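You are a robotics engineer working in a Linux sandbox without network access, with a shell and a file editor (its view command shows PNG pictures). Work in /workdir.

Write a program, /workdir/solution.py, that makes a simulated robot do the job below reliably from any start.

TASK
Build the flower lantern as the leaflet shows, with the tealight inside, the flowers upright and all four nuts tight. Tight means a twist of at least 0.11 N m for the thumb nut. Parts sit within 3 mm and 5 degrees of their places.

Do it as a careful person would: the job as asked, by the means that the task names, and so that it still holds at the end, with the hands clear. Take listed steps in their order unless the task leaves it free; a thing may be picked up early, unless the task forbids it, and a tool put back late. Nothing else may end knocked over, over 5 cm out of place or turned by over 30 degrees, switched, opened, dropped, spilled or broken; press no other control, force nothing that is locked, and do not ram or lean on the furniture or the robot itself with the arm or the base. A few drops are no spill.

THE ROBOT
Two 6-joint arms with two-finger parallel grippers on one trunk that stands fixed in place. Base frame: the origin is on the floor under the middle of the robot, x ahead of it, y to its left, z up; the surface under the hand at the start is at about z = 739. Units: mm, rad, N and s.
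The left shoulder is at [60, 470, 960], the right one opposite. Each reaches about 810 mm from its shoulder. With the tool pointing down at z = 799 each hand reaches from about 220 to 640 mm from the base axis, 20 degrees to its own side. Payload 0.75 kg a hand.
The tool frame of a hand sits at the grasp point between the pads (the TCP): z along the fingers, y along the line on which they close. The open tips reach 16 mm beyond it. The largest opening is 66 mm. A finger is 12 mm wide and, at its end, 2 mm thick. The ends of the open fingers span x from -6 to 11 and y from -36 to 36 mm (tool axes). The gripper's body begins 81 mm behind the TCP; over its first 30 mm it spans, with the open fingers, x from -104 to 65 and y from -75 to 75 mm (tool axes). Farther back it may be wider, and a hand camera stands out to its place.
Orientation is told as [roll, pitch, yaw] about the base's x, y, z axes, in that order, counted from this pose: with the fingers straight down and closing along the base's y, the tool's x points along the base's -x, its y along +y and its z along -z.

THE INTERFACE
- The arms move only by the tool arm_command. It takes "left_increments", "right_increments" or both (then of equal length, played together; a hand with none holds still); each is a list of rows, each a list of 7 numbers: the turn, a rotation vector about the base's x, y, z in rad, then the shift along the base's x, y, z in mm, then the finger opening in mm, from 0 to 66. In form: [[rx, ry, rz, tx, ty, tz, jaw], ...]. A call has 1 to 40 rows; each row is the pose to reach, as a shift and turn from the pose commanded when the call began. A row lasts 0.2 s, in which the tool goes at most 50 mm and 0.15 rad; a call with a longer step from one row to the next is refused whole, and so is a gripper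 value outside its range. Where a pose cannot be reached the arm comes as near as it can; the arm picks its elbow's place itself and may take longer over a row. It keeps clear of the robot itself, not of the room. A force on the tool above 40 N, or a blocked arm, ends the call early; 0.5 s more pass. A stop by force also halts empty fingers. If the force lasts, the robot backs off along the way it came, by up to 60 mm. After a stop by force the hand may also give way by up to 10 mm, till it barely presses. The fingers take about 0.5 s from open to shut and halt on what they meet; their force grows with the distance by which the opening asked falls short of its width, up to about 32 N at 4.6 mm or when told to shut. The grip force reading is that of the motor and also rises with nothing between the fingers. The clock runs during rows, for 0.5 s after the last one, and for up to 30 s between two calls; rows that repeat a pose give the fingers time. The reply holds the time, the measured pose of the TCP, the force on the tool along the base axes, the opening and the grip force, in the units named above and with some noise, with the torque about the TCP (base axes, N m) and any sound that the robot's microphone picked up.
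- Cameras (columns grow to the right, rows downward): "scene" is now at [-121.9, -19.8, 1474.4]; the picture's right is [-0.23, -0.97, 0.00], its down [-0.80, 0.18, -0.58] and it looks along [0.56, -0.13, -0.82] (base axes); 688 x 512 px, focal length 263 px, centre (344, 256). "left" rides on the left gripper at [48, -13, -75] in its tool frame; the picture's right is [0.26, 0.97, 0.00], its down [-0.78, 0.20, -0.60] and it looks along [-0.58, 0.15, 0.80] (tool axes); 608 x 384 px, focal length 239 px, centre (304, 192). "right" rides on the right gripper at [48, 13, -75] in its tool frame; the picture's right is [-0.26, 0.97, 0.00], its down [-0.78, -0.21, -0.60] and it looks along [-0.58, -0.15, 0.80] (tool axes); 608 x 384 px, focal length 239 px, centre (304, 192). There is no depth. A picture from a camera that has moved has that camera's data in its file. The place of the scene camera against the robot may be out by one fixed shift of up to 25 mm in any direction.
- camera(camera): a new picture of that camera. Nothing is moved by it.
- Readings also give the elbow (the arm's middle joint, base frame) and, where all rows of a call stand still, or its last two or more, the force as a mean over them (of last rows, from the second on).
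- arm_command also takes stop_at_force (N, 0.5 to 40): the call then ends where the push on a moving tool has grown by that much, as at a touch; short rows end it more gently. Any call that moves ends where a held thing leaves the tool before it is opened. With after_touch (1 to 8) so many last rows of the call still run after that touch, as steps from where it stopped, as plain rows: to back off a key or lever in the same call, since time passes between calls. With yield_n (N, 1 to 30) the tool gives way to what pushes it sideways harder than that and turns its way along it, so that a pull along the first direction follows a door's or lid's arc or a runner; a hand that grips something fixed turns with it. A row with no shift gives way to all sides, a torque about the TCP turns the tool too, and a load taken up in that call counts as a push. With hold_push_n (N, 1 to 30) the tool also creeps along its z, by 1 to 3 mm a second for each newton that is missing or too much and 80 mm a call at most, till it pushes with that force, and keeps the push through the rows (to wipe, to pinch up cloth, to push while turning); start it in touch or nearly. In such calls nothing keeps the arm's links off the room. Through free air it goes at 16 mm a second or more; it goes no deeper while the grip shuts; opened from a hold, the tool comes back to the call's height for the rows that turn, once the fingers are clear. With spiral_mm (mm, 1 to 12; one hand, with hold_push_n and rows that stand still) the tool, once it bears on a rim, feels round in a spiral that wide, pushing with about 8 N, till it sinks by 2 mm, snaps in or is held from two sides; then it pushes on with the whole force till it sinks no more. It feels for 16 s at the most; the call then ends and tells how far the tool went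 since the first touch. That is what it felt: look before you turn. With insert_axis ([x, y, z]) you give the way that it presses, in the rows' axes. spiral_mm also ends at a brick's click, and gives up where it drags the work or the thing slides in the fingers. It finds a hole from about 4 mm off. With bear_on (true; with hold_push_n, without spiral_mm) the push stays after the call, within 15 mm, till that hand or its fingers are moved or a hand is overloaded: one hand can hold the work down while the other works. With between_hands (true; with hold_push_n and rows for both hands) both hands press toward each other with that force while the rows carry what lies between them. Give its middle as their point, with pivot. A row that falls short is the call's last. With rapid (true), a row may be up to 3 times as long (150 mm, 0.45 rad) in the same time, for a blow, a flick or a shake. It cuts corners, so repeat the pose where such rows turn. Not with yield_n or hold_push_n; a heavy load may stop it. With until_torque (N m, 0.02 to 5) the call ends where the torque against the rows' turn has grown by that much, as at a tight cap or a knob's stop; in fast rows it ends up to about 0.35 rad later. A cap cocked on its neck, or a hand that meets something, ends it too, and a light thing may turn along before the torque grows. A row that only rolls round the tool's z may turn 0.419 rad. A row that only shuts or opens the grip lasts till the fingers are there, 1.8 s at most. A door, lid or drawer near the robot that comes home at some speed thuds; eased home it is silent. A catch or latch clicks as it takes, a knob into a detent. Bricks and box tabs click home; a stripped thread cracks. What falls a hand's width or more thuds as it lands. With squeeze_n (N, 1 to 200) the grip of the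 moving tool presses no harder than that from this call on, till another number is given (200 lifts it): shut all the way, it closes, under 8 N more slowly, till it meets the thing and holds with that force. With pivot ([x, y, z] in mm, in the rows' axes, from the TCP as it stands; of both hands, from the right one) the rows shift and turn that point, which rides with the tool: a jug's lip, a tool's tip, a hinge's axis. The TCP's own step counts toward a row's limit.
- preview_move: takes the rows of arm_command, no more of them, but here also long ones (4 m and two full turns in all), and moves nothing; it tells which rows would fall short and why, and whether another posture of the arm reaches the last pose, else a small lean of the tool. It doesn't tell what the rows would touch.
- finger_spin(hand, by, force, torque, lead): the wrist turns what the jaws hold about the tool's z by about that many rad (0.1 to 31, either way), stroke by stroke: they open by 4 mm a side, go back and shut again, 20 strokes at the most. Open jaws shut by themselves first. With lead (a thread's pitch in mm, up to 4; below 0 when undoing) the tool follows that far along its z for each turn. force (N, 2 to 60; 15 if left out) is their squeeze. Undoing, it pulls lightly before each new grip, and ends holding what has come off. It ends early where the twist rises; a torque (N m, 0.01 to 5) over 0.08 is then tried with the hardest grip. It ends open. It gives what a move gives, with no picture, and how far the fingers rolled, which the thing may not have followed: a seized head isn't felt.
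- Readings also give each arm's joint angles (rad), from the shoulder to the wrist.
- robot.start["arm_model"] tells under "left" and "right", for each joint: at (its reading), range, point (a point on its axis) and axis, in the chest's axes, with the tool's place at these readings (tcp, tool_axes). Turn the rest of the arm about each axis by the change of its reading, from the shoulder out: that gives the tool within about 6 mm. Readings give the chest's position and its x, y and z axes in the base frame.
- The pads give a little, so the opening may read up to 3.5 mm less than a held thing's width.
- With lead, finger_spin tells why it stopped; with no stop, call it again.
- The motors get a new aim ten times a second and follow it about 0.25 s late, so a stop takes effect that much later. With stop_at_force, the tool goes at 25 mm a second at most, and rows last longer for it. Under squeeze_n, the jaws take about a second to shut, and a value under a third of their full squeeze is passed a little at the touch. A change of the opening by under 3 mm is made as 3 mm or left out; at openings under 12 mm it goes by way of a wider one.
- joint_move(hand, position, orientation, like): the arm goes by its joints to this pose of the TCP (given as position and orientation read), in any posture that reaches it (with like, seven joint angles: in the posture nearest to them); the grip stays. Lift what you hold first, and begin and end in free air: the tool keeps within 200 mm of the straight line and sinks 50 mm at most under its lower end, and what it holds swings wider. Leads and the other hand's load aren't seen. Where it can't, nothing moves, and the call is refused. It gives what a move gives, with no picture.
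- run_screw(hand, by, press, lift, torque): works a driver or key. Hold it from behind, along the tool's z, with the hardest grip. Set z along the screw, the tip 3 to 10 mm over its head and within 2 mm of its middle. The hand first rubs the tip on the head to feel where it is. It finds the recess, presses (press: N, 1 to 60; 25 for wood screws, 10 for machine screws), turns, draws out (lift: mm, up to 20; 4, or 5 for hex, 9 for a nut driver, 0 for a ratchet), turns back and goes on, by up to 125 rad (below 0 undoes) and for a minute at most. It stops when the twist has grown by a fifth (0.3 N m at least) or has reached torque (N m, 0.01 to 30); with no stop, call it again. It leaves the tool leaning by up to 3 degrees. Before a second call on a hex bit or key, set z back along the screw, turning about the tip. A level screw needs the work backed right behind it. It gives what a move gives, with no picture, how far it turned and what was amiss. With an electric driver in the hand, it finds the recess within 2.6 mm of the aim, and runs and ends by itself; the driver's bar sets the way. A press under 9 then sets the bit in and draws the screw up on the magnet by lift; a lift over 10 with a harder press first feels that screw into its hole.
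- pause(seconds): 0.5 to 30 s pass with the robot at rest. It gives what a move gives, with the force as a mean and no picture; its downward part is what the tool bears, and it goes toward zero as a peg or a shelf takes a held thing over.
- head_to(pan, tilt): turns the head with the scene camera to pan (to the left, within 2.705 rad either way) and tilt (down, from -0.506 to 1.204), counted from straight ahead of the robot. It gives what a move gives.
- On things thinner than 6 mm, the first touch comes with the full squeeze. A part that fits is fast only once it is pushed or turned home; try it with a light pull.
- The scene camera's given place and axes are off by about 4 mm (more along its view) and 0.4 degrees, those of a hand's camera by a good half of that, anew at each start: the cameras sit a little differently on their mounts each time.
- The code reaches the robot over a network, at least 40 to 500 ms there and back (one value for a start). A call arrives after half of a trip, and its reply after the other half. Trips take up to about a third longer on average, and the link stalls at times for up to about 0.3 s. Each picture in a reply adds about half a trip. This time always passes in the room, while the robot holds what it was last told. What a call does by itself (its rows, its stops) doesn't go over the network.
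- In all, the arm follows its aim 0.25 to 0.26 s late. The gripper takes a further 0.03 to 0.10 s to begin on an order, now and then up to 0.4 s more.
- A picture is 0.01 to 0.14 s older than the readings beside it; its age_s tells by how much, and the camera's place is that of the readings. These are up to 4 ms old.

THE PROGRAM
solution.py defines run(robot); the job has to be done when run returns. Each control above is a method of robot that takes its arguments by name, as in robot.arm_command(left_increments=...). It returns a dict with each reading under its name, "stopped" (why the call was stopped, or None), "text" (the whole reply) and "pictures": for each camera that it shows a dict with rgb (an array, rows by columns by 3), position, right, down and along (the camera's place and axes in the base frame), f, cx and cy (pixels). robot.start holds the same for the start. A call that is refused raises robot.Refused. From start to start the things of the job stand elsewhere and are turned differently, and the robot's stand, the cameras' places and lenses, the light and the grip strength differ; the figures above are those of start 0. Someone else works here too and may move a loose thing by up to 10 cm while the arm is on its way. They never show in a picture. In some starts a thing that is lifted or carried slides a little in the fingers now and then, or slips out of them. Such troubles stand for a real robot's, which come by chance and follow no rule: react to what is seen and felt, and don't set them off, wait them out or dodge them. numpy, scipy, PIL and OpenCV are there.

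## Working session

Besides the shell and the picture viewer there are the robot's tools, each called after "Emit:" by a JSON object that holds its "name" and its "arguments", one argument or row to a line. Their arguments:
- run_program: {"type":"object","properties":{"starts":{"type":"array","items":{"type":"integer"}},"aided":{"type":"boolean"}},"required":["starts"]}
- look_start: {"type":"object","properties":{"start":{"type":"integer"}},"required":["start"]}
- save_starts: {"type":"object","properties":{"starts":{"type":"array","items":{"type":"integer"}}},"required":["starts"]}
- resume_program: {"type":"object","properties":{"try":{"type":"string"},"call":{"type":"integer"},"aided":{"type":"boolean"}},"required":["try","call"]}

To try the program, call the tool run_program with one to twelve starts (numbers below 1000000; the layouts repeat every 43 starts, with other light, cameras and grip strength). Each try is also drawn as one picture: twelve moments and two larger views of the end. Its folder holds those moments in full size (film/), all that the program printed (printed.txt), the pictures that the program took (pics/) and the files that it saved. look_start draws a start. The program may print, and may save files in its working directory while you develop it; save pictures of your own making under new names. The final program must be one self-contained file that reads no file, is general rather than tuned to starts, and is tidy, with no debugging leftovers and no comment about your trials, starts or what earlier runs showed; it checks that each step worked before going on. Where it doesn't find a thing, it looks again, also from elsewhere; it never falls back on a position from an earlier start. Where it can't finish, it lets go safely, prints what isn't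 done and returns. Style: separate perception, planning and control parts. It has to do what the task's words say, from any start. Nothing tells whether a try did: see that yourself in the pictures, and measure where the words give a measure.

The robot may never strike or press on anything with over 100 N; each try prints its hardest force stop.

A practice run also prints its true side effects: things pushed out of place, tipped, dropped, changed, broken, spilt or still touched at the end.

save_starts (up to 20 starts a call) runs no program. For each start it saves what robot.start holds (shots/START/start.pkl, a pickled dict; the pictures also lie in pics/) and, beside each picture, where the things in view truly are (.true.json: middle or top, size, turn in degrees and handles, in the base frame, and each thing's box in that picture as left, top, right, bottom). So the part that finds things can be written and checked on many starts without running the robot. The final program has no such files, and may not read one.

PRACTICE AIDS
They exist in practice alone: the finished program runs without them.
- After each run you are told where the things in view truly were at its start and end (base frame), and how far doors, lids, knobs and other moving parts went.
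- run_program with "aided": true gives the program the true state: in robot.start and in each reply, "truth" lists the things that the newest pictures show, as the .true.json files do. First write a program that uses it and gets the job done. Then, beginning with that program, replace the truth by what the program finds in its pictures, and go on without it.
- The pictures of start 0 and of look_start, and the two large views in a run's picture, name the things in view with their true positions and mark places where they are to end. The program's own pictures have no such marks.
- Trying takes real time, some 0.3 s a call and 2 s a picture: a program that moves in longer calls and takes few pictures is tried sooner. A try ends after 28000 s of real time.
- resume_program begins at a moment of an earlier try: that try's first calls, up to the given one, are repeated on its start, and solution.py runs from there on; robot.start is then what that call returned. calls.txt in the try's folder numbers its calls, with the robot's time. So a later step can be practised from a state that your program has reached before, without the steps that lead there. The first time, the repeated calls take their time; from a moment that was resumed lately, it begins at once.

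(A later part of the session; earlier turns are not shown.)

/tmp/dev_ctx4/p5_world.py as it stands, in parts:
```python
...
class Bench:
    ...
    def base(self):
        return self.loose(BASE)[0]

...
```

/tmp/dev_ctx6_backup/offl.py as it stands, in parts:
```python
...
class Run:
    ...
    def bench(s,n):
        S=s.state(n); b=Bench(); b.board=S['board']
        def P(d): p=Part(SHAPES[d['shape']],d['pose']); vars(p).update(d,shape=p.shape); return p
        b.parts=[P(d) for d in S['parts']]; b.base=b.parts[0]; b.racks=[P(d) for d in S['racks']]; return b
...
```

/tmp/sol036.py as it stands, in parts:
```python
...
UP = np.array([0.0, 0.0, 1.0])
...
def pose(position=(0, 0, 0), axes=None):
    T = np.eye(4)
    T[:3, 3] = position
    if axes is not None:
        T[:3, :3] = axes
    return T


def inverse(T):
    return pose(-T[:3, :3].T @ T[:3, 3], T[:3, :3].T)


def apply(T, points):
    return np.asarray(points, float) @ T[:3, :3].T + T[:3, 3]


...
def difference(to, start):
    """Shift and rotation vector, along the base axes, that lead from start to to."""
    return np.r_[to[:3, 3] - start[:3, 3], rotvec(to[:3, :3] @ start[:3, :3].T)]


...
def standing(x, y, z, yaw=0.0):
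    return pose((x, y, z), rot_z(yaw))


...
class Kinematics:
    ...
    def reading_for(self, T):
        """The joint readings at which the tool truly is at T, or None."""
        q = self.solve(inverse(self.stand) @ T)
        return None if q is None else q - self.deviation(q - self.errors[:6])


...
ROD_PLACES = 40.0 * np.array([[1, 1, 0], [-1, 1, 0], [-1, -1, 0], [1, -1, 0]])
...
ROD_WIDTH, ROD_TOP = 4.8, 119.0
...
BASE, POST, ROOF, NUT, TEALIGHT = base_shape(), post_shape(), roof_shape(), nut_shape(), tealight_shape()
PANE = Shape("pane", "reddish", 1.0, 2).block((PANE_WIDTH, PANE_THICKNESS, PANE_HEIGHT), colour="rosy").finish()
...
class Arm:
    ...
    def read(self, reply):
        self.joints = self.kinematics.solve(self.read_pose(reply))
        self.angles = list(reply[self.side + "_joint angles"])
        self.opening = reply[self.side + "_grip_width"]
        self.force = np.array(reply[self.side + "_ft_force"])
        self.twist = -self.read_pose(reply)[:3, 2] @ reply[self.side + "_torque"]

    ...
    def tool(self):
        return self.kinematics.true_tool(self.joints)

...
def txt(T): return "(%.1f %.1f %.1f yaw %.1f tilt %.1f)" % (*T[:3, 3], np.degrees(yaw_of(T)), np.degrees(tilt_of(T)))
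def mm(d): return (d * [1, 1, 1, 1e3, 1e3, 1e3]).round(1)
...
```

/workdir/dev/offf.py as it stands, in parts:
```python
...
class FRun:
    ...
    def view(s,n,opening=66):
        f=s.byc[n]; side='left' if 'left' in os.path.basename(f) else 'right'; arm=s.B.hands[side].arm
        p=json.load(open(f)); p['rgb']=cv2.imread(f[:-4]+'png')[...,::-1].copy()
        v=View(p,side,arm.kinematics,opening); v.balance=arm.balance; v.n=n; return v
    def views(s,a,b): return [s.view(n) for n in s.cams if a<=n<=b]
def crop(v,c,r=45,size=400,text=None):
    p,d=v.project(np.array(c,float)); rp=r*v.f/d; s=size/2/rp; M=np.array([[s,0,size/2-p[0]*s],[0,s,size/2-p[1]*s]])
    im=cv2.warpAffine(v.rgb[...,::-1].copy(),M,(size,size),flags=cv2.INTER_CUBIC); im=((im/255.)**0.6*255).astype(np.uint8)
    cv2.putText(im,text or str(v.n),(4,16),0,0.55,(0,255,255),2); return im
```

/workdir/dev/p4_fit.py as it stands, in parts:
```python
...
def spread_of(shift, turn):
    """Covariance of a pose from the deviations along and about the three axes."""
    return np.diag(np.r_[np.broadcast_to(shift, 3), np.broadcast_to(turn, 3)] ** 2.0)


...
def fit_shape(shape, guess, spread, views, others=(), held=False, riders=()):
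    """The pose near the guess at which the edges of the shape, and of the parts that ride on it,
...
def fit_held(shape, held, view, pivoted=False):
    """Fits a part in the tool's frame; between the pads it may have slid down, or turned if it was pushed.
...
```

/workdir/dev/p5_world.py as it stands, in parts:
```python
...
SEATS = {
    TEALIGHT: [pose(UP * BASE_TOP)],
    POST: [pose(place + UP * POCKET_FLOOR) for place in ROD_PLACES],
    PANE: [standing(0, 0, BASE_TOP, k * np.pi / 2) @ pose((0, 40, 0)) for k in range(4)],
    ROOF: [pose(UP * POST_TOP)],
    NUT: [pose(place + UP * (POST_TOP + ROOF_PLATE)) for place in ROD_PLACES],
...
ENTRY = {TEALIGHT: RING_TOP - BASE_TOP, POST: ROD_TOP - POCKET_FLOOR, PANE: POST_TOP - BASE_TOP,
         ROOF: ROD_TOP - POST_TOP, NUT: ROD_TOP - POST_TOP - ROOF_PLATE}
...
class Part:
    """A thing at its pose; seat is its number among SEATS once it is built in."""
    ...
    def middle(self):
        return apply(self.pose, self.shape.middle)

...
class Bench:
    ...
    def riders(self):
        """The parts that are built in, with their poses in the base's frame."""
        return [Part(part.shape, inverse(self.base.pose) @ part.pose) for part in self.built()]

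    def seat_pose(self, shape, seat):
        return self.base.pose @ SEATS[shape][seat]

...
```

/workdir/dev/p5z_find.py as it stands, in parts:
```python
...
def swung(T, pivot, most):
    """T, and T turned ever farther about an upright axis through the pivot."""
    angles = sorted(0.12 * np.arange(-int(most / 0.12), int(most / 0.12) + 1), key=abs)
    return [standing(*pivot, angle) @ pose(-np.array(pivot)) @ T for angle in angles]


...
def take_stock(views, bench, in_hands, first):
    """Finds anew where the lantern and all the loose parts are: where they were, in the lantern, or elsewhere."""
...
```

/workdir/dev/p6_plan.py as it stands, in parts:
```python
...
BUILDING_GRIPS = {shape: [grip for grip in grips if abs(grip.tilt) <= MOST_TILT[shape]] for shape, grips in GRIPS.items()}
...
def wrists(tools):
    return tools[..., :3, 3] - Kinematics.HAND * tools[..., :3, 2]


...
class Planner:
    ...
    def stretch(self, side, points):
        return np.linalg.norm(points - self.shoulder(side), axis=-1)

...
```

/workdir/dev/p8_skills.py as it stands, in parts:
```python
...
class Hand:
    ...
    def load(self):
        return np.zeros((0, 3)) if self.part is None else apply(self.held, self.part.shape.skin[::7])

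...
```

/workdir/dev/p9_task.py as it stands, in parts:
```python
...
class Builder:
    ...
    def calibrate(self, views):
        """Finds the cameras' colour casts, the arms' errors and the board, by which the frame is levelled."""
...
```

```bash
cd /workdir; sed -n 1,247p dev/p5z_find.py
```

```text
# ======================================================================================
# Perception: finding the board and the parts
# ======================================================================================

FINGER_TINT = np.array([1.05, 1.0, 0.96], np.float32)


def white_balance(views):
    """The gains that make the pale, nearly grey things in one camera's views neutral.
    The hand's own dark fingers give the first guess, so that the board's pale wood doesn't pass for grey."""
    fingers = np.vstack([cv2.blur(view.rgb.astype(np.float32), (5, 5))[::4, ::4][view.free[::4, ::4] == 0] for view in views])
    pixels = np.vstack([view.rgb[::4, ::4][view.free[::4, ::4] > 0] for view in views]).astype(np.float32)
    pixels = pixels[(pixels.min(1) > 90) & (pixels.max(1) < 250)]
    gains = FINGER_TINT / np.median(fingers, 0)
    for allowed in (0.12, 0.08, 0.08):
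        tints = np.diff(np.log(pixels * gains), axis=1)
        pale = np.median(pixels[np.linalg.norm(tints, axis=1) < allowed], 0)
        gains = 188 / pale
    return gains


class Votes:
    """How far the views agree that each point of a grid has each colour."""

    def __init__(self, views, low, high, step):
        self.step = step
        self.points = np.mgrid[tuple(slice(a, b, step) for a, b in zip(low, high))].transpose(3, 1, 2, 0).astype(np.float32)
        self.shares = np.zeros((len(COLOURS), *self.points.shape[:3]), np.float32)
        weights = np.full(self.points.shape[:3], 0.3, np.float32)
        for view in views:
            colours = view.colours
            for level, points in enumerate(self.points):
                pixels, depth = view.project(points)
                weight = sample(view.free, pixels, cv2.INTER_NEAREST) * (depth > 60) * np.clip(300 / depth.clip(1), 0, 1.5) ** 2
                weights[level] += weight
                for shares, colour in zip(self.shares, colours[:-1]):
                    shares[level] += weight * sample(colour, pixels) / 255
        self.shares /= weights

    def match(self, shape, axes, foot):
        """For each place of the grid's plan, how well the shape fits there with these axes and
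        with its origin at the height foot."""
        middle = axes @ shape.middle
        half = int(shape.bound / self.step) + 3
        plan = np.mgrid[-half:half + 1, -half:half + 1, 0:1][..., 0].transpose(1, 2, 0) * self.step
        inner, outer = np.zeros((2, *self.points.shape[1:3]))
        counts = np.full(2, 1e-6)
        for shares, height in zip(self.shares[COLOURS.index(shape.colour)], self.points[:, 0, 0, 2]):
            if abs(height - foot - middle[2]) < shape.bound + 10:
                local = (plan + middle * [1, 1, 0] + UP * (height - foot)) @ axes
                outside = np.min([outside_by(planes, local) for planes in shape.solids], 0)
                for k, (total, mask) in enumerate(((inner, outside < 0.4), (outer, (outside > 5) & (outside < 11) & (height > foot)))):
                    if mask.any():
                        total += cv2.filter2D(shares, -1, mask.astype(np.float32), borderType=cv2.BORDER_CONSTANT)
                        counts[k] += mask.sum()
        return inner / counts[0] - 0.8 * outer / counts[1]

    def forget(self, part):
        """Takes out the votes that a known part accounts for."""
        near = np.linalg.norm(self.points - part.middle, axis=-1) < part.shape.bound + 14
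        local = apply(inverse(part.pose), self.points[near])
        if part.shape is BASE:  # with all the space under the roof
            local[:, 2] -= local[:, 2].clip(max=POST_TOP - BASE_TOP)
        margin = 12 if part.shape is NUT else 8 if part.shape is BASE else 5
        near[near] = np.min([outside_by(planes, local) for planes in part.shape.solids], 0) < margin
        self.shares[:, near] = 0

    def candidates(self, shape, attitudes, count):
        """The best (score, pose) of the shape over the (axes, foot) given, no two at one place."""
        scores = np.array([self.match(shape, axes, foot) for axes, foot in attitudes])
        best, found = scores.max(0), []
        for _ in range(count):
            i, j = np.unravel_index(best.argmax(), best.shape)
            axes, foot = attitudes[scores[:, i, j].argmax()]
            place = self.points[0, i, j]
            found.append((best[i, j], pose([*(place - axes @ shape.middle)[:2], foot], axes)))
            best[np.linalg.norm(self.points[0] - place, axis=-1) < max(15, 0.7 * shape.radius)] = -1
        return found


def find_board(views):
    """The pose of the middle of the board's top."""
    votes = Votes(views, (100, -600, TABLE + 5), (800, 600, TABLE + 6), 5.0)
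    guess = votes.candidates(BOARD, [(rot_z(yaw), TABLE) for yaw in np.arange(-0.3, 0.31, 0.03)], 1)[0][1]
    fit = fit_shape(BOARD, guess, spread_of([6, 6, 3], [0.01, 0.01, 0.02]), views)
    if fit.support < 0.3:
        raise Trouble("the board was not found")
    return fit.pose @ pose(UP * BOARD_SIZE[2])


FLAME = Shape("flame", "flame", 2.0, 0).drum(3.5, 12).finish()
FLAME_FOOT = TEALIGHT_HEIGHT + 3


def resting(shape, axes, ground):
    """The height of the origin of a shape that lies on the ground with these axes."""
    return ground - (shape.skin @ axes[2]).min()


def flat_guesses(shape, votes, bench, count, fallen):
    """Likely poses of a part with flat sides, in lists of one: standing or, a post, fallen."""
    step = 10 / shape.bound
    turns = [rot_z(yaw) for yaw in np.arange(0, 2 * np.pi / shape.turns, 0.4 if shape is POST else step)]
    attitudes = [(axes, bench.level) for axes in turns]
    if fallen and shape is not PANE:
        turns += [rot_z(yaw) @ rot_x(np.pi / 2) for yaw in np.arange(0, np.pi, step) if shape is POST]
        attitudes = [(axes, resting(shape, axes, ground)) for axes in turns for ground in (bench.level, bench.level - BOARD_SIZE[2])]
    return [(score, [T]) for score, T in votes.candidates(shape, attitudes, count)]


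def round_guesses(shape, votes, bench, count):
    """Lists of likely poses of a nut or the tealight: upright, tipped over the board's edge, or on its side."""
    mark, anchor = (NUT, NUT.middle) if shape is NUT else (FLAME, FLAME.middle + UP * FLAME_FOOT)
    feet = [*(bench.level + anchor[2] - mark.middle[2] - np.arange(0, 13 if shape is NUT else 25, 3)),
            *(roof.pose[2, 3] + ROOF_PLATE + 4 for roof in bench.built(ROOF))]
    guesses = []
    for score, T in votes.candidates(mark, [(np.eye(3), foot) for foot in feet], count):
        point = apply(T, mark.middle)
        turns = [np.eye(3)]
        if bench.beyond_edge(point) > -shape.radius:
            turns += [rot(lean * np.cross(UP, bench.outward(point))) for lean in (0.3, 0.55, 0.8)]
        turns += [rot(np.pi / 2 * out) for out in ring_directions(12)[:6 if shape is NUT else 12]]
        guesses.append((score, [pose(point - axes @ anchor, axes) for axes in turns]))
    return guesses


def nearest_views(views, point, count):
    """The views that show a point from nearest."""
    showing = [view for view in views if view.shows(point)]
    return sorted(showing, key=lambda view: np.linalg.norm(view.eye - point))[:count]


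def fit_loose(shape, poses, views, bench):
    """The best fit of a loose part, from some poses at one place."""
    near, best = nearest_views(views, apply(poses[0], shape.middle), 6), Fit(poses[0])
    for T in poses:
        lean = 0.03 if shape is PANE else 0.004 if shape.turns and tilt_of(T) < 0.1 else 0.1
        spread = spread_of([2.5, 2.5, 0.7 if shape.turns else 2], [lean, lean, 0.2 if shape is POST else 0.08])
        fit = fit_shape(shape, T, carried(spread, T[:3, 3] - apply(T, shape.middle)), near, bench.others())
        if shape is PANE and fit.support > 0.45:
            fit = max(fit, fit_racked(fit.pose, 2.0, near, bench.others()), key=lambda fit: fit.support)
        if fit.seen > 150 and fit.support > best.support + 0.02:
            best = fit
        if best.support > (0.75 if shape is NUT else 0.6) and tilt_of(best.pose) < 0.15 and bench.beyond_edge(best.pose[:3, 3]) < -3:
            break
    return best


def accept(shape, fit, bench, least):
    """Adds a fitted part to the bench if it is well supported, rests on something and is a new one."""
    part = Part(shape, fit.pose)
    log("  ", shape.name, "0.00", txt(fit.pose @ pose(shape.middle)), "%.2f %d" % (fit.support, fit.seen))
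    if (fit.support > least and bench.missing(shape) and bench.bears(part)
            and all(np.linalg.norm(part.middle - other.middle) > 16 for other in bench.parts)):
        bench.parts.append(part)


def find_parts(shape, views, votes, bench, fallen):
    """Adds to the bench the missing parts of a shape that the views show."""
    count, doubtful = bench.missing(shape) + 4, []
    for score, poses in flat_guesses(shape, votes, bench, count, fallen) if shape.turns else round_guesses(shape, votes, bench, count):
        if bench.missing(shape) and score > 0.1:
            doubtful.append(fit_loose(shape, poses, views, bench))
            accept(shape, doubtful[-1], bench, 0.72)
    for fit in sorted(doubtful, key=lambda fit: -fit.support) if bench.missing(shape) else ():
        on_leaflet = shape.turns and bench.beyond_edge(fit.pose[:3, 3]) > 25  # where its drawings pass for parts
        accept(shape, fit, bench, 0.65 if on_leaflet else {ROOF: 0.38, NUT: 0.45}.get(shape, 0.48))


def swung(T, pivot, most):
    """T, and T turned ever farther about an upright axis through the pivot."""
    angles = sorted(0.12 * np.arange(-int(most / 0.12), int(most / 0.12) + 1), key=abs)
    return [standing(*pivot, angle) @ pose(-np.array(pivot)) @ T for angle in angles]


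def fit_lantern(guesses, spread, views, bench, *ignored):
    """The best fit of the base with what is built on it; the first good one ends the search."""
    best, others, riders = Fit(None), bench.others(*bench.lantern(), *ignored), bench.riders()
    for T in guesses:
        near = views if len(views) < 3 else nearest_views(views, apply(T, BASE.middle), 5)
        fit = fit_shape(BASE, levelled(T), spread, near, others, riders=riders)
        log("   lantern", txt(fit.pose), mm(difference(fit.pose, bench.base.pose)), "%.2f %d" % (fit.support, fit.seen))
        if best.pose is None or fit.support > best.support + 0.02:
            best = fit
        if best.support > (0.58 if bench.built(ROOF) else 0.68):
            break
    return best


def find_lantern(views, votes, bench):
    """Finds the base, with what is built on it, where it was or else anywhere."""
    last = bench.base.pose
    mark, height = (ROOF, POST_TOP) if bench.built(ROOF) else (BASE, 0)
    attitudes = [(rot_z(yaw), bench.level + height) for yaw in np.arange(0, np.pi / 2, 0.1)]
    guesses = [raised(T, -height) @ turn for _, T in votes.candidates(mark, attitudes, 2)
               for turn in sorted(symmetries(BASE), key=lambda turn: abs(wrap(yaw_of(T @ turn) - yaw_of(last))))]
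    symmetric = all(len(bench.built(shape)) in (0, len(SEATS[shape])) for shape in SEATS)
    best = fit_lantern([last, *guesses[::4 if symmetric else 1]], spread_of([4, 4, 0.7], [0.003, 0.003, 0.08]), views, bench)
    if best.support < 0.42:
        raise Trouble("the lantern's base was not found")
    bench.move_base(best.pose)


def look_at_seat(shape, seat, views, bench, others, least, slack):
    """The part that the views show at or just over a seat, or None. Its seat is set if it seems less than slack over it."""
    best, lean = Fit(None), 0.04 if shape is TEALIGHT else 0.01
    near = views if len(views) < 3 else nearest_views(views, bench.seat_pose(shape, seat)[:3, 3], 6)
    for height in (0, 5):
        guess = raised(bench.seat_pose(shape, seat), height)
        fit = fit_shape(shape, guess, spread_of([0.7, 0.7, 2], [lean, lean, 0.1 if shape is POST else 0.01]), near, others)
        if fit.support > best.support + 0.05:
            best = fit
    if best.support < least:
        return None
    part, off = Part(shape, best.pose), difference(best.pose, bench.seat_pose(shape, seat))
    log("   at seat", shape.name, seat, mm(off), "%.2f %d" % (best.support, best.seen))
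    if shape is NUT and off[2] < ENTRY[NUT] or off[2] < slack and tilt_of(best.pose) < 0.03 * slack:
        part.seat, part.pose = seat, raised(bench.seat_pose(shape, seat), off[2] * (shape is NUT))
    return part


def take_stock(views, bench, in_hands, first):
    """Finds anew where the lantern and all the loose parts are: where they were, in the lantern, or elsewhere."""
    middle = bench.board[:3, 3]
    votes = Votes(views, middle - [200, 420, 9], middle + [240, 420, 150 if bench.built(ROOF) else 90], 4.0)
    known = [part for part in bench.loose() if part not in (bench.base, *in_hands)]
    bench.parts = [part for part in bench.lantern() if part.shape is not NUT or part.tight] + in_hands
    find_lantern(views, votes, bench)
    nuts = bench.built(NUT)
    if any(look_at_seat(NUT, nut.seat, views, bench, bench.others(nut), 0.3, 0) is None for nut in nuts):
        bench.parts = [part for part in bench.parts if part not in nuts]  # the lantern has swung round
    for part in known:
        accept(part.shape, fit_loose(part.shape, [part.pose], views, bench), bench, 0.66)
    shape = bench.due()
    for seat in bench.open_seats(shape) if shape and not first else ():
        if bench.missing(shape):
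            bench.parts += filter(None, [look_at_seat(shape, seat, views, bench, bench.others(), 0.4 if shape is NUT else 0.6, 2.8)])
    for shape in (ROOF, POST, PANE, NUT, TEALIGHT):
        if bench.missing(shape):
            for part in bench.parts:
                votes.forget(part)
            find_parts(shape, views, votes, bench, fallen=not first)
    for pane in bench.loose(PANE) if first else ():
        if all(np.linalg.norm(pane.middle - rack.middle) > 50 for rack in bench.racks):
            bench.racks.append(Part(RACK, standing(*pane.pose[:2, 3], bench.level, yaw_of(pane.pose))))
```

```bash
cd /workdir; export OMP_NUM_THREADS=1 OPENBLAS_NUM_THREADS=1; cat > /tmp/a322.py <<'E'
exec(open('/workdir/dev/offf.py').read())
R=FRun('043_start322'); B=R.B; log=lambda *a,**k:None
B.calibrate(R.views(0,62)); bench=B.bench
take_stock(R.views(0,62),bench,[],True)
pickle.dump({s:(h.arm.kinematics.errors,h.arm.kinematics.stand,h.arm.balance) for s,h in B.hands.items()}|{'board':bench.board},open('/tmp/cal322.pkl','wb'))
print(txt(bench.board),[ (p.shape.name,p.middle.round()) for p in bench.parts])
for n in (452,454,456,458,460,462,470,546,548,550,552,554,556,562,565,567,576,578,587,589):
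    v=R.view(n); k=B.hands['left'].arm.kinematics
    q=k.reading_for(v.tool)
    print(n,v.tool[:3,3].round(1),v.tool[:3,2].round(3),q.round(2),round(float(B.planner.stretch('left',wrists(v.tool)))))
E
python3 /tmp/a322.py
```

```text
(374.10 -20.82 749.40 yaw -0.13 tilt 0.00) [('base', array([425., -21., 809.])), ('roof', array([303., 190., 771.])), ('post', array([475., 253., 795.])), ('post', array([475., 181., 794.])), ('post', array([399., 181., 795.])), ('post', array([400., 253., 795.])), ('pane', array([ 444., -140.,  792.])), ('pane', array([ 444., -197.,  793.])), ('pane', array([ 444., -253.,  792.])), ('pane', array([ 443., -308.,  792.])), ('nut', array([ 330., -316.,  757.])), ('nut', array([ 253., -234.,  757.])), ('nut', array([270., -29., 756.])), ('nut', array([259., -81., 756.])), ('tealight', array([ 376., -172.,  768.]))]
452 [260.3 -82.  769. ] [ 0.01  0.01 -1.  ] [-1.24  1.12  0.69  0.05  1.33  0.62] 587
454 [259.5 -81.6 792. ] [ 0.01  0.01 -1.  ] [-1.24  1.08  0.68  0.05  1.38  0.62] 588
456 [431.2  80.4 936.5] [ 0.   -0.01 -1.  ] [-0.82  0.68  0.95  0.03  1.49 -2.64] 563
458 [431.   35.1 922. ] [ 0.  0. -1.] [-0.88  0.89  0.61  0.04  1.63  0.44] 593
460 [430.6  35.3 922.3] [ 0. -0. -1.] [-0.88  0.88  0.63  0.03  1.62 -2.69] 592
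462 [431.3  37.  898.9] [ 0.   -0.01 -1.  ] [-0.87  0.87  0.73  0.03  1.53 -2.7 ] 584
470 [433.9  36.7 888.7] [ 0.01 -0.01 -1.  ] [-0.87  0.88  0.74  0.04  1.5   2.69] 583
546 [239.9 279.7 767. ] [ 0.01 -0.01 -1.  ] [-0.82  0.25  2.45  0.04  0.43  0.77] 259
548 [239.6 280.5 792. ] [ 0. -0. -1.] [-0.82  0.15  2.45  0.04  0.53  0.76] 261
550 [460.9  70.9 934.6] [ 0.   -0.01 -1.  ] [-0.79  0.84  0.67  0.03  1.61 -2.62] 589
552 [429.4  36.4 920.9] [-0. -0. -1.] [-0.88  0.88  0.65  0.03  1.61  0.44] 591
554 [429.3  36.1 921.9] [ 0.   -0.01 -1.  ] [-0.88  0.87  0.66  0.03  1.6  -2.69] 589
556 [430.8  39.3 895.7] [-0.   -0.01 -1.  ] [-0.87  0.86  0.75  0.03  1.51 -2.7 ] 582
562 [429.5  37.4 881.3] [ 0.  0. -1.] [-0.88  0.88  0.77  0.04  1.48  2.69] 581
565 [429.6  36.9 881.9] [ 0.01 -0.   -1.  ] [-0.88  0.87  0.78  0.04  1.47  2.69] 580
567 [430.9  35.4 887.2] [ 0.01 -0.01 -1.  ] [-0.88  0.87  0.77  0.04  1.48 -2.69] 581
576 [430.6  36.  886.5] [ 0.01 -0.01 -1.  ] [-0.88  0.87  0.78  0.04  1.47  2.69] 580
578 [430.7  35.8 887.2] [ 0.01 -0.01 -1.  ] [-0.88  0.87  0.78  0.04  1.47 -2.7 ] 580
587 [437.   34.9 891. ] [ 0.02 -0.03 -1.  ] [-0.87  0.86  0.77  0.03  1.46  2.7 ] 581
589 [436.7  33.9 891.9] [ 0.02 -0.04 -1.  ] [-0.87  0.86  0.77  0.02  1.46 -2.7 ] 581
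```

```bash
cd /workdir; export OMP_NUM_THREADS=1 OPENBLAS_NUM_THREADS=1; cat > /tmp/b322.py <<'E'
exec(open('/workdir/dev/offf.py').read())
R=FRun('043_start322'); B=R.B; log=lambda *a,**k:None; bench=B.bench
c=pickle.load(open('/tmp/cal322.pkl','rb')); bench.board=c['board']
for s,h in B.hands.items(): h.arm.kinematics.errors,h.arm.kinematics.stand,h.arm.balance=c[s]
bench.base.pose=standing(391,-4,bench.level,0)
for sh in (POST,PANE,ROOF):
    for k in range(len(SEATS[sh])):
        p=Part(sh,bench.seat_pose(sh,k)); p.seat=k; bench.parts.append(p)
print('plate',bench.seat_pose(NUT,0)[2,3],ENTRY[NUT])
ims=[]
for n,op in ((456,18),(460,18),(462,18),(470,18),(550,18),(554,18),(556,18),(562,18),(565,33),(567,33),(576,33),(578,33),(587,33),(589,33)):
    v=R.view(n,op)
    piv=np.array([431,36,0.])
    f=max((fit_shape(BASE,T,spread_of([4,4,2],[0.02,0.02,0.05]),[v],riders=bench.riders()) for T in swung(bench.base.pose,piv,0.62 if n>580 else 0.13)),key=lambda f:f.support)
    rod=min((apply(f.pose,p+UP*ROD_TOP) for p in ROD_PLACES),key=lambda p:np.linalg.norm(p[:2]-piv[:2]))
    s='%d lantern %s %.2f rod %s'%(n,txt(f.pose),f.support,rod.round(1))
    if op==18:
        g=fit_held(NUT,BUILDING_GRIPS[NUT][0].held,v); s+=' held %s %.2f -> %s'%(mm(difference(g.pose,BUILDING_GRIPS[NUT][0].held)),g.support,(v.tool@g.pose)[:3,3].round(1))
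    print(s); ims.append(crop(v,apply(v.tool,(0,0,14)),30,320))
for a,b in ((565,567),(576,578),(587,589)):
    vs=[R.view(a,33),R.view(b,33)]
    f=max((fit_shape(NUT,pose((x,y,867)),spread_of([2,2,2],[0.05,0.05,1e-4]),vs) for x in range(428,448,4) for y in (32,36,40)),key=lambda f:f.support)
    print(a,txt(f.pose),'%.2f'%f.support, apply(inverse(vs[1].tool),f.pose[:3,3]))
while len(ims)%4: ims.append(0*ims[0])
cv2.imwrite('/tmp/o.png',np.vstack([np.hstack(ims[k:k+4]) for k in range(0,len(ims),4)]))
E
python3 /tmp/b322.py
```

```text
plate 860.3997600543507 8.0
456 lantern (391.08 -2.27 748.58 yaw 2.43 tilt 0.78) 0.77 rod [430.3  38.1 867.7] held [-1.48 -0.05  1.92  0.54  2.55  0.02] 0.91 -> [430.9  81.6 916.3]
460 lantern (391.54 -3.07 749.19 yaw 2.56 tilt 0.61) 0.78 rod [430.8  38.  868.1] held [-1.53  0.04  2.2   1.24  3.26 -0.02] 0.84 -> [430.1  36.7 901.8]
462 lantern (390.68 -4.01 748.56 yaw 2.61 tilt 0.50) 0.78 rod [429.8  37.7 867.2] held [-1.45 -0.03  2.06  1.18  2.97  0.01] 0.81 -> [431.   38.3 878.6]
470 lantern (390.12 -3.63 748.77 yaw 2.07 tilt 0.59) 0.72 rod [428.6  36.6 868.2] held [ 0.82 -0.15 -2.37 -1.27 -1.5   0.06] 0.58 -> [434.8  36.4 872.8]
550 lantern (390.61 -3.43 748.79 yaw 2.14 tilt 0.55) 0.74 rod [428.9  36.9 868.2] held [-0.1   0.12 -0.    0.84  3.27 -0.04] 0.89 -> [460.8  70.7 916.4]
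554 lantern (390.91 -3.87 749.96 yaw 2.11 tilt 0.38) 0.85 rod [429.8  36.9 869.1] held [-0.25  0.15  0.24  0.55  2.7  -0.05] 0.77 -> [429.1  36.2 903.4]
556 lantern (390.18 -4.07 749.08 yaw 2.09 tilt 0.23) 0.74 rod [429.1  37.  868.1] held [-0.28  0.22  0.26  0.65  2.05 -0.08] 0.75 -> [430.5  39.4 877.2]
562 lantern (392.81 -4.14 749.00 yaw 2.77 tilt 0.36) 0.69 rod [430.3  37.2 868.3] held [-0.13 -0.04 -1.79  0.19  1.1   0.01] 0.79 -> [429.5  37.6 864.9]
565 lantern (392.98 -4.06 749.13 yaw 2.82 tilt 0.32) 0.71 rod [430.4  37.5 868.4]
567 lantern (391.33 -3.50 748.73 yaw 2.43 tilt 0.55) 0.76 rod [430.5  37.4 867.7]
576 lantern (395.83 -3.68 748.92 yaw 0.65 tilt 0.66) 0.66 rod [434.1  36.4 868.5]
578 lantern (394.19 -1.97 748.49 yaw -0.18 tilt 0.77) 0.72 rod [434.5  36.3 867.9]
587 lantern (389.57 17.27 749.39 yaw -29.53 tilt 0.74) 0.67 rod [442.7  31.7 869.1]
589 lantern (387.83 15.12 748.42 yaw -29.94 tilt 1.40) 0.65 rod [443.9  32.3 866.4]
565 (430.08 37.31 865.54 yaw -0.00 tilt 2.08) 0.74 [-2.39  0.41 21.59]
576 (434.77 36.22 865.19 yaw -0.00 tilt 2.02) 0.73 [ 0.38 -3.8  22.05]
587 (444.67 31.87 864.95 yaw 0.02 tilt 2.66) 0.73 [ 3.03 -6.82 27.15]
```

View /tmp/o.png

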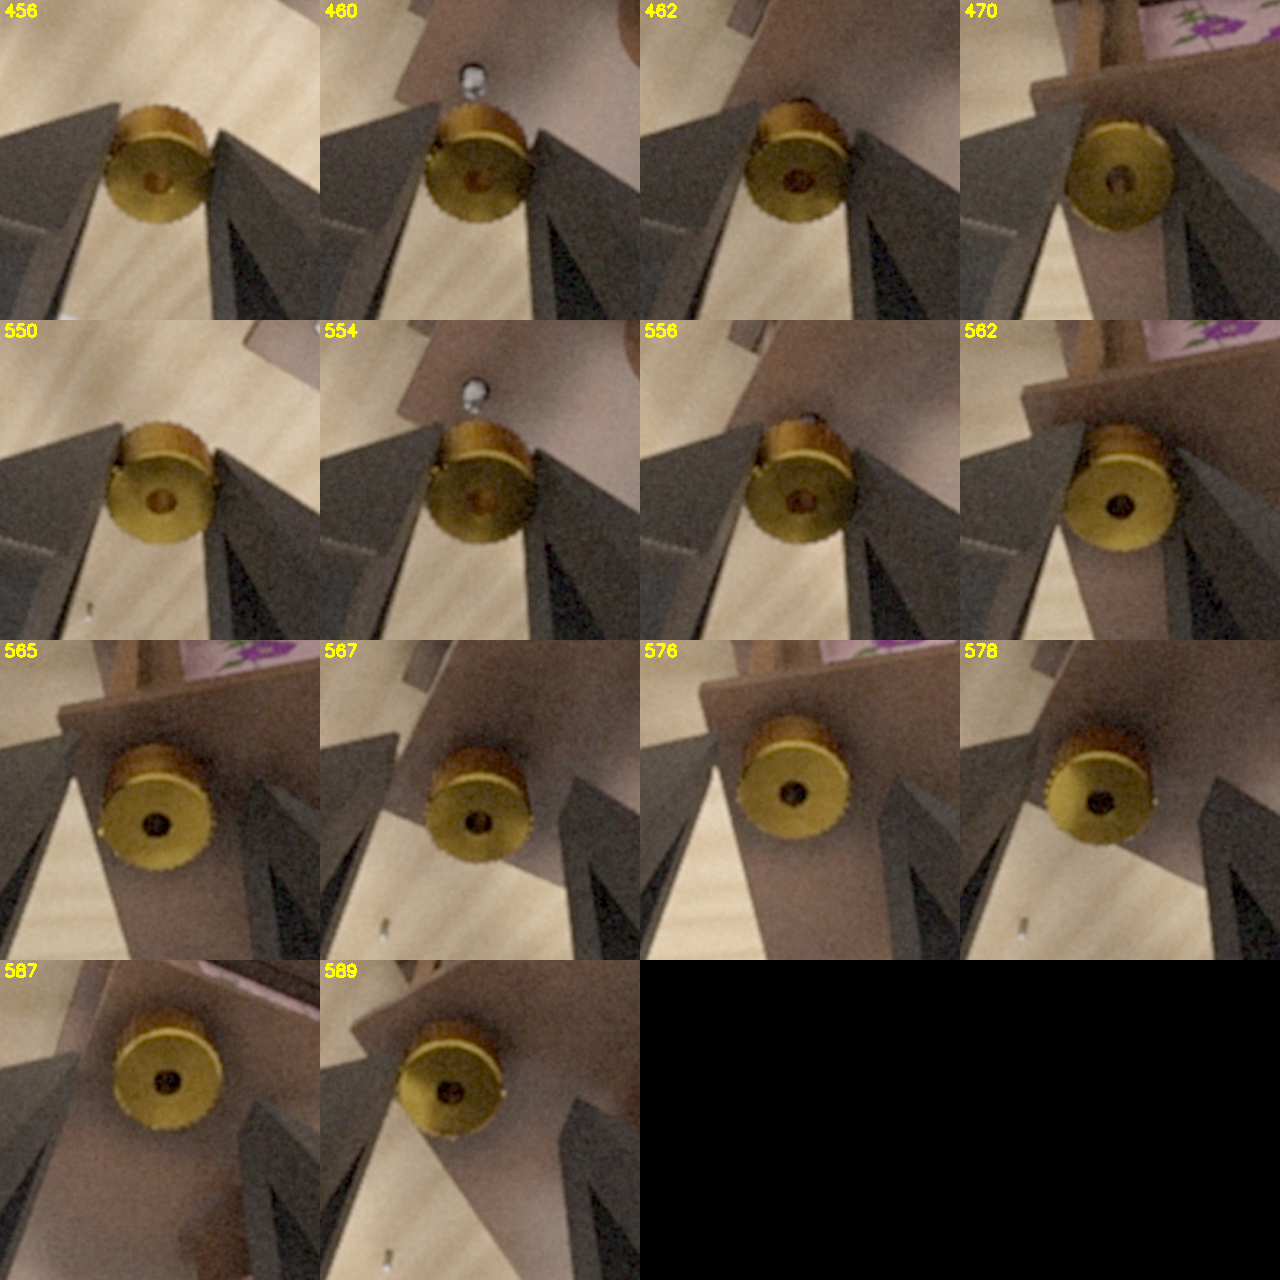

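```bash
cd /workdir
ls runs | tr '\n' ' '; f=$(ls -d runs/039_*/ | head -1); ls $f; grep -n "on rod" -A45 $f/log.txt | sed -n 1,75p | cut -c1-170; cat dev/hooks.py 2>/dev/null | head -80; ls dev
```

```text
002_start1 005_start9 006_start16 006_start3 007_start3 008_start3 009_start3 010_start3 011_start3 012_start3 013_start3 014_start3 015_start3 016_start3 017_start3 018_start3 019_start3 020_start3 021_start3 022_start3 023_start3 024_start3 025_start3 026_start3 027_start3 028_start3 029_start0 029_start11 029_start12 029_start15 029_start23 029_start24 029_start4 029_start40 029_start6 029_start9 030_start16 030_start4 031_start43 031_start44 031_start47 031_start49 031_start52 031_start55 031_start58 031_start59 031_start66 031_start78 032_start0 033_start109 033_start45 033_start46 033_start50 033_start51 033_start53 033_start54 033_start63 033_start67 033_start72 033_start77 033_start86 034_start102 034_start132 034_start145 034_start16 034_start3 034_start46 034_start55 034_start58 034_start59 034_start83 034_start89 034_start98 035_start13 035_start14 035_start17 035_start18 035_start19 035_start21 035_start22 035_start25 035_start26 035_start27 035_start30 035_start5 036_start152 036_start153 036_start31 036_start32 036_start33 036_start36 036_start37 036_start38 036_start39 036_start40 036_start41 036_start42 037_start28 038_start115 038_start121 038_start129 038_start141 038_start188 038_start195 038_start37 038_start57 038_start60 038_start87 038_start94 038_start96 039_start101 039_start120 039_start130 039_start139 039_start164 039_start238 039_start61 039_start64 039_start69 039_start73 039_start90 039_start92 040_start300 040_start301 040_start302 040_start303 040_start304 040_start305 040_start306 040_start307 040_start308 040_start309 040_start310 040_start311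 043_start312 043_start313 043_start314 043_start315 043_start316 043_start317 043_start318 043_start319 043_start320 043_start321 043_start322 043_start323 calls.pkl
calls.txt
dbg
film
film.png
log.txt
pics
printed.txt
solution.py
state
watch.txt
363: 427  582    on rod -2.3 [ 1.4  0.1 16. ]
364- 430  586    held [-0.9 -0.1 -2.  -0.8  2.1  0.1] 0.81 168
365- 430  586         true [362.0, -48.0, 872.0] -171.0 0 mine-true [4.9 0.1 2.2]
366- 430  586    height 4.6
367- 434  591    nut gap 4.91 [ 0.3 -2.   0.3] 0.76 [-0.01  0.76 14.9 ]
368- 434  591         true [362.0, -48.0, 872.0] -171.0 0 mine-true [ 4.7 -0.   2.2]
369- 435  592    settled [ 0.3 -0.7  3.1  2.  -2.4  0. ] [ -0.2  -0.9   0.8   2.3  -2.1 -10. ]
370- 436  593    width 17.0
371- 437  596    turned 10.799417196599748 0.013370803711113816 [ 0.4 -0.1  0.5] False
372- 442  602    nut gap 4.50 [ 1.1 -0.2  0.2] 0.76 [-0.15  1.06 18.11]
373- 442  602         true [363.0, -48.0, 871.0] -124.0 0 mine-true [ 4.8 -0.2  2.8]
374- 443  603    width 17.0
375- 444  606    turned 16.181926389880793 0.060782094315078875 [0.2 0.1 0.3] False
376- 449  612    nut gap 3.66 [ 0.4  1.1 -0.2] 0.76 [-0.33  0.46 18.78]
377- 449  612         true [363.0, -47.0, 871.0] -79.0 0 mine-true [ 5.2 -0.   2. ]
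378- 450  613    width 16.9
379- 451  616    turned 21.56582368695849 0.014010052055258126 [ 1.1  1.1 -0.3] False
380- 456  622    nut gap 2.86 [ 0.2  0.3 -0.2] 0.76 [ 0.71 -0.06 19.95]
381- 456  622         true [364.0, -47.0, 870.0] -34.0 0 mine-true [4.4 0.2 2.2]
382- 457  623    settled [ 0.6  0.3 -1.9  2.1 -2.4 -0. ] [ 0.3  0.1 -0.8  0.4  1.4 -9.1]
383- 458  624    width 17.0
384- 459  627    turned 26.944146737669314 0.005680410906526696 [0.3 0.9 3.8] False
385- 464  633    nut gap 2.19 [ 0.1 -1.1 -0.1] 0.75 [ 0.26 -0.88 18.43]
386- 464  633         true [364.0, -48.0, 869.0] 10.0 0 mine-true [4.5 0.1 2.5]
387- 465  634    width 17.0
388- 466  638    turned 32.34129979665188 0.010745567897369548 [2.3 4.6 0.8] False
389- 471  643    nut gap 1.13 [ 0.1 -1.2 -0.5] 0.74 [ 0.13 -0.04 18.99]
390- 471  643         true [364.0, -49.0, 869.0] 55.0 0 mine-true [ 4.6 -0.1  1.5]
391- 472  644    width 17.0
392- 474  647    step q6 0.60 0.02 [ 0.3 -1.  -0.3]
393- 475  648    step q6 0.76 0.03 [-1.2 -3.2 -0.2]
394- 476  649    step q6 0.90 0.04 [ 1.5 -0.2  0.5]
395- 477  650    step q6 1.05 0.03 [ 0.1 -1.2 -0.1]
396- 478  650    step q6 1.20 0.03 [-1.5 -2.3  0. ]
397- 479  651    step q6 1.35 0.02 [ 1.9  2.7 -0.1]
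398- 480  652    step q6 1.50 0.01 [ 2.1  0.7 -0.1]
399- 481  653    step q6 1.66 0.02 [2.  1.1 0.2]
400- 482  654    step q6 1.80 0.06 [ 1.7  0.1 -0.4]
401- 483  655    step q6 1.95 0.02 [-0.8 -2.  -0.5]
402- 484  656    step q6 2.10 0.12 [3.1 2.4 0.7]
403- 485  656    more q6 2.12 0.16 [-1.1 -2.8 -0.3]
404- 486  657    more q6 2.14 0.15 [-0.4 -3.1 -0.1]
405- 487  658    more q6 2.16 0.15 [-0.9 -3.  -0.8]
406- 488  659    more q6 2.20 0.11 [-4.7 -6.6  0.6]
407- 489  660    more q6 2.22 0.14 [-0.2 -1.1  0. ]
408- 490  660    more q6 2.25 0.12 [3.9 3.3 3.4]
--
439: 526  708    on rod -3.0 [-0.4 -1.8 13.1]
440- 529  712    held [-0.2  0.2 -1.8  0.1  1.3  0.2] 0.81 171
441- 529  712         true [289.0, -63.0, 872.0] 153.0 0 mine-true [ 4.7 -0.1  1.9]
442- 529  712    height 4.2
443- 533  717    nut gap 4.53 [ 2.8 -1.   0.3] 0.74 [-2.61  2.78 14.02]
444- 533  717         true [289.0, -63.0, 872.0] 153.0 0 mine-true [4.6 0.1 2.3]
445- 537  720    settled [-0.7 -3.7  4.  -3.9  4.2  0. ] [ -0.9  -0.9  -1.6  14.9 -10.8   4.9]
446- 538  721    width 16.9
447- 539  725    turned 10.75900030818596 -0.0036242855856391336 [-1.6 -4.1 -0.8] False
448- 544  730    nut gap 3.95 [-0.6 -2.   0. ] 0.76 [-1.5   2.57 21.13]
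449- 544  730         true [288.0, -65.0, 871.0] -164.0 0 mine-true [4.9 0.1 2.7]
450- 546  732    settled [ -0.1  -3.1  -3.1  14.1 -19.7   0. ] [-0.3 -0.2 -0.3 -4.3  1.7 -1.2]
451- 547  733    width 17.0
452- 548  736    turned 16.129121339279155 0.048956889240113585 [0.6 2.1 0.4] False
453- 553  742    nut gap 3.54 [-0.7 -2.5  0.2] 0.76 [-1.11  0.3  19.73]
454- 553  742         true [287.0, -67.0, 870.0] -118.0 0 mine-true [ 5.2 -0.4  3.3]
455- 554  743    settled [-0.7 -0.8 -1.7 -4.4  4.1 -0. ] [-0.4 -0.7 -0.8 -5.7  4.5 -4. ]
456- 555  744    width 16.9
457- 556  747    turned 21.52006953768226 0.0079995635269868 [ 3.6  6.2 -0.1] False
458- 561  753    nut gap 2.08 [-0.7 -1.1 -0.9] 0.74 [-1.19 -0.39 19.59]
459- 561  753         true [287.0, -68.0, 870.0] -74.0 0 mine-true [ 4.4 -0.5  1.8]
460- 562  755    width 17.0
461- 563  758    turned 26.903525965112145 0.046454671204149464 [0.3 0.7 0.9] False
462- 568  763    nut gap 1.70 [-0.7 -0.6  0.2] 0.76 [-1.32 -0.01 19.97]
463- 568  763         true [286.0, -69.0, 869.0] -28.0 0 mine-true [ 4.7 -0.1  2.5]
464- 569  764    width 17.0
465- 570  768    turned 32.28873028963057 -0.02701600027527262 [-0.2 -0.4  0.6] False
466- 575  773    nut gap 0.69 [-0.1 -2.4 -0.4] 0.75 [-1.87  1.78 20.66]


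# ---- development hooks
import os, pickle, time, traceback, io
np.set_printoptions(precision=2, suppress=True, linewidth=200)
NAMES = {'lantern base': BASE, 'battery tealight': TEALIGHT, 'lantern roof': ROOF, 'grooved post': POST, 'flower pane': PANE, 'thumb nut': NUT}
SPY = None
class Spy:
    def __init__(s, r):
        s.r = r; s.start = r.start; s.Refused = r.Refused; s.truth = []; s.seen = {}; s.n = CALL0; s.t = 0; s.pics = 0; s.note(r.start); s.calls = []
    def note(s, rep):
        T = rep.get('truth')
        s.t = rep.get('t', s.t)
        if T: s.truth = T if isinstance(T, list) else sum(T.values(), []); s.watch()
    def watch(s):
        B = [t for t in s.truth if t['name'] == 'lantern base' and 'centre' in t]
        if not B: return
        b = B[0]; near = [t for t in s.truth if t['name'] in NAMES and 'centre' in t and t is not b and np.hypot(t['centre'][0] - b['centre'][0], t['centre'][1] - b['centre'][1]) < 64 and t['centre'][2] < (890 if 'roof' in t['name'] else 880)]
        for t in [b] + near:
            if t['name'] == 'thumb nut': continue
            a = np.degrees(np.arctan2(t['centre'][1] - b['centre'][1], t['centre'][0] - b['centre'][0]))
            key = t['name'][-4:] + ('@%d' % (round(a / 45) * 45) if NAMES[t['name']] in (POST, PANE) else '')
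            usual = {'base': 809, 'ight': 786, 'post': 810, 'pane': 813, 'roof': 877}[key[:4]]
            now = (t['centre'][2] - usual, t['tilt'])
            was = s.seen.get(key, (0, 0))
            if abs(now[0] - was[0]) >= 2 or abs(now[1] - was[1]) >= 2:
                s.seen[key] = now
                with open('watch.txt', 'a') as f: print(s.n, round(s.t), key, *now, file=f)
    def __getattr__(s, n):
        f = getattr(s.r, n)
        def g(**k):
            s.n += 1
            rep = f(**k); s.note(rep)
            if n != 'camera':
                s.calls.append((s.n, n, k, {a: b for a, b in rep.items() if a not in ('pictures', 'truth')}))
                if rep.get('stopped'): log('      STOP', rep['stopped'])
            return rep
        return g
def log(*a):
    with open('log.txt', 'a') as f: print('%4d %4.0f' % (SPY.n, SPY.t), *a, file=f)
def txt(T): return "(%.1f %.1f %.1f yaw %.1f tilt %.1f)" % (*T[:3, 3], np.degrees(yaw_of(T)), np.degrees(tilt_of(T)))
def mm(d): return (d * [1, 1, 1, 1e3, 1e3, 1e3]).round(1)
def truth_note(): return ''
def log_trouble(): log('TROUBLE', traceback.format_exc().strip().split('\n')[-1], [l.split(', in ')[-1] for l in traceback.format_exc().split('\n') if ', in ' in l])
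def debug(view, shape, T, others, held, riders=(), support=0):
    size = 300
    px = group_edges([Part(shape, np.eye(4)), *riders], T, view, others, held)[0]
    W = view.tool @ T if held else T
    if len(px): c = (px.min(0) + px.max(0)) / 2; r = (px.max(0) - px.min(0)).max() / 2 + 14
    else: c = view.project(W[:3, 3])[0]; r = 80
    s = size / 2 / r; M = np.array([[s, 0, size / 2 - c[0] * s], [0, s, size / 2 - c[1] * s]])
    im = cv2.warpAffine(view.rgb[..., ::-1].copy(), M, (size, size), flags=cv2.INTER_CUBIC); im = ((im / 255.) ** 0.7 * 255).astype(np.uint8)
    for p in px: cv2.circle(im, tuple(int(round(a * 16)) for a in (p - c) * s + size / 2), 11, (0, 255, 0), -1, cv2.LINE_AA, 4)
    cv2.putText(im, '%d %s%s %.2f' % (SPY.n, shape.name, ' held' * held, support), (4, 16), 0, 0.55, (0, 255, 255), 2)
    os.makedirs('dbg', exist_ok=True); cv2.imwrite('dbg/%04d_%s.jpg' % (SPY.n, shape.name), im)
    mine = [t for t in SPY.truth if NAMES.get(t['name']) is shape and 'centre' in t]
    if mine:
        m = apply(W, shape.middle); t = min(mine, key=lambda t: np.linalg.norm(m - t['centre']))
        log('        true', t['centre'], t['yaw'], t['tilt'], 'mine-true', (m - t['centre']).round(1))
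SHAPES = {s.name: s for s in (BASE, POST, ROOF, NUT, TEALIGHT, PANE, RACK, BOARD)}
def plain(B):
    parts = B.bench.parts
    P = lambda p: dict(vars(p), shape=p.shape.name)
    return dict(board=B.bench.board, parts=[P(p) for p in parts], racks=[P(p) for p in B.bench.racks],
                top={k: v for k, v in vars(B).items() if isinstance(v, (int, bool, float))},
                arms={k: dict(mount=h.arm.kinematics.mount, errors=h.arm.kinematics.errors, stand=h.arm.kinematics.stand, bias=h.arm.bias, jaw=h.arm.jaw, balance=h.arm.balance, order=h.arm.order,
                              part=None if h.part is None else parts.index(h.part), held=h.held, grip=None if h.part is None else GRIPS[h.part.shape].index(h.grip)) for k, h in B.hands.items()})
def restore(B, S):
    def P(d):
        p = Part(SHAPES[d['shape']], d['pose']); vars(p).update(d, shape=p.shape); return p
    B.bench.board = S['board']; B.bench.parts = [P(d) for d in S['parts']]; B.bench.base = B.bench.parts[0]; B.bench.racks = [P(d) for d in S['racks']]
    vars(B).update(S['top'])
    for k, h in B.hands.items():
        a = S['arms'][k]; K = h.arm.kinematics; K.mount, K.errors, K.stand = a['mount'], a['errors'], a['stand']
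        h.arm.bias, h.arm.jaw, h.arm.balance, h.arm.order = a['bias'], a['jaw'], a['balance'], a['order']
        if a['part'] is not None: h.part = B.bench.parts[a['part']]; h.held = a['held']; h.grip = GRIPS[h.part.shape][a['grip']]
_step, _run, _init, _look_round, _take_charge = Builder.step, run, Builder.__init__, Builder.look_round, Arm.take_charge
STATE = {}
def step(self):
    os.makedirs('state', exist_ok=True); pickle.dump(plain(self), open('state/%04d.pkl' % SPY.n, 'wb'))
__pycache__
band.py
build.py
cal
cl.py
det.py
det2.py
dm.py
hooks.py
jump.py
kerr.py
kin0.py
lagdata.py
lg.sh
lib.py
lint.py
mont.py
off.py
off10.py
offf.py
offl.py
old_p7.txt
p1_basics.py
p2_shapes.py
p3_calib.py
p4_fit.py
p5_world.py
p5z_find.py
p6_plan.py
p7_arm.py
p8_skills.py
p9_task.py
plansim.py
ps.py
rig.py
rod1.py
rod2.py
sfm.py
smoke.py
st.py
sub.py
sv
svload.py
tab.py
tr.py
views.py
world3.py
x_jump.py
```

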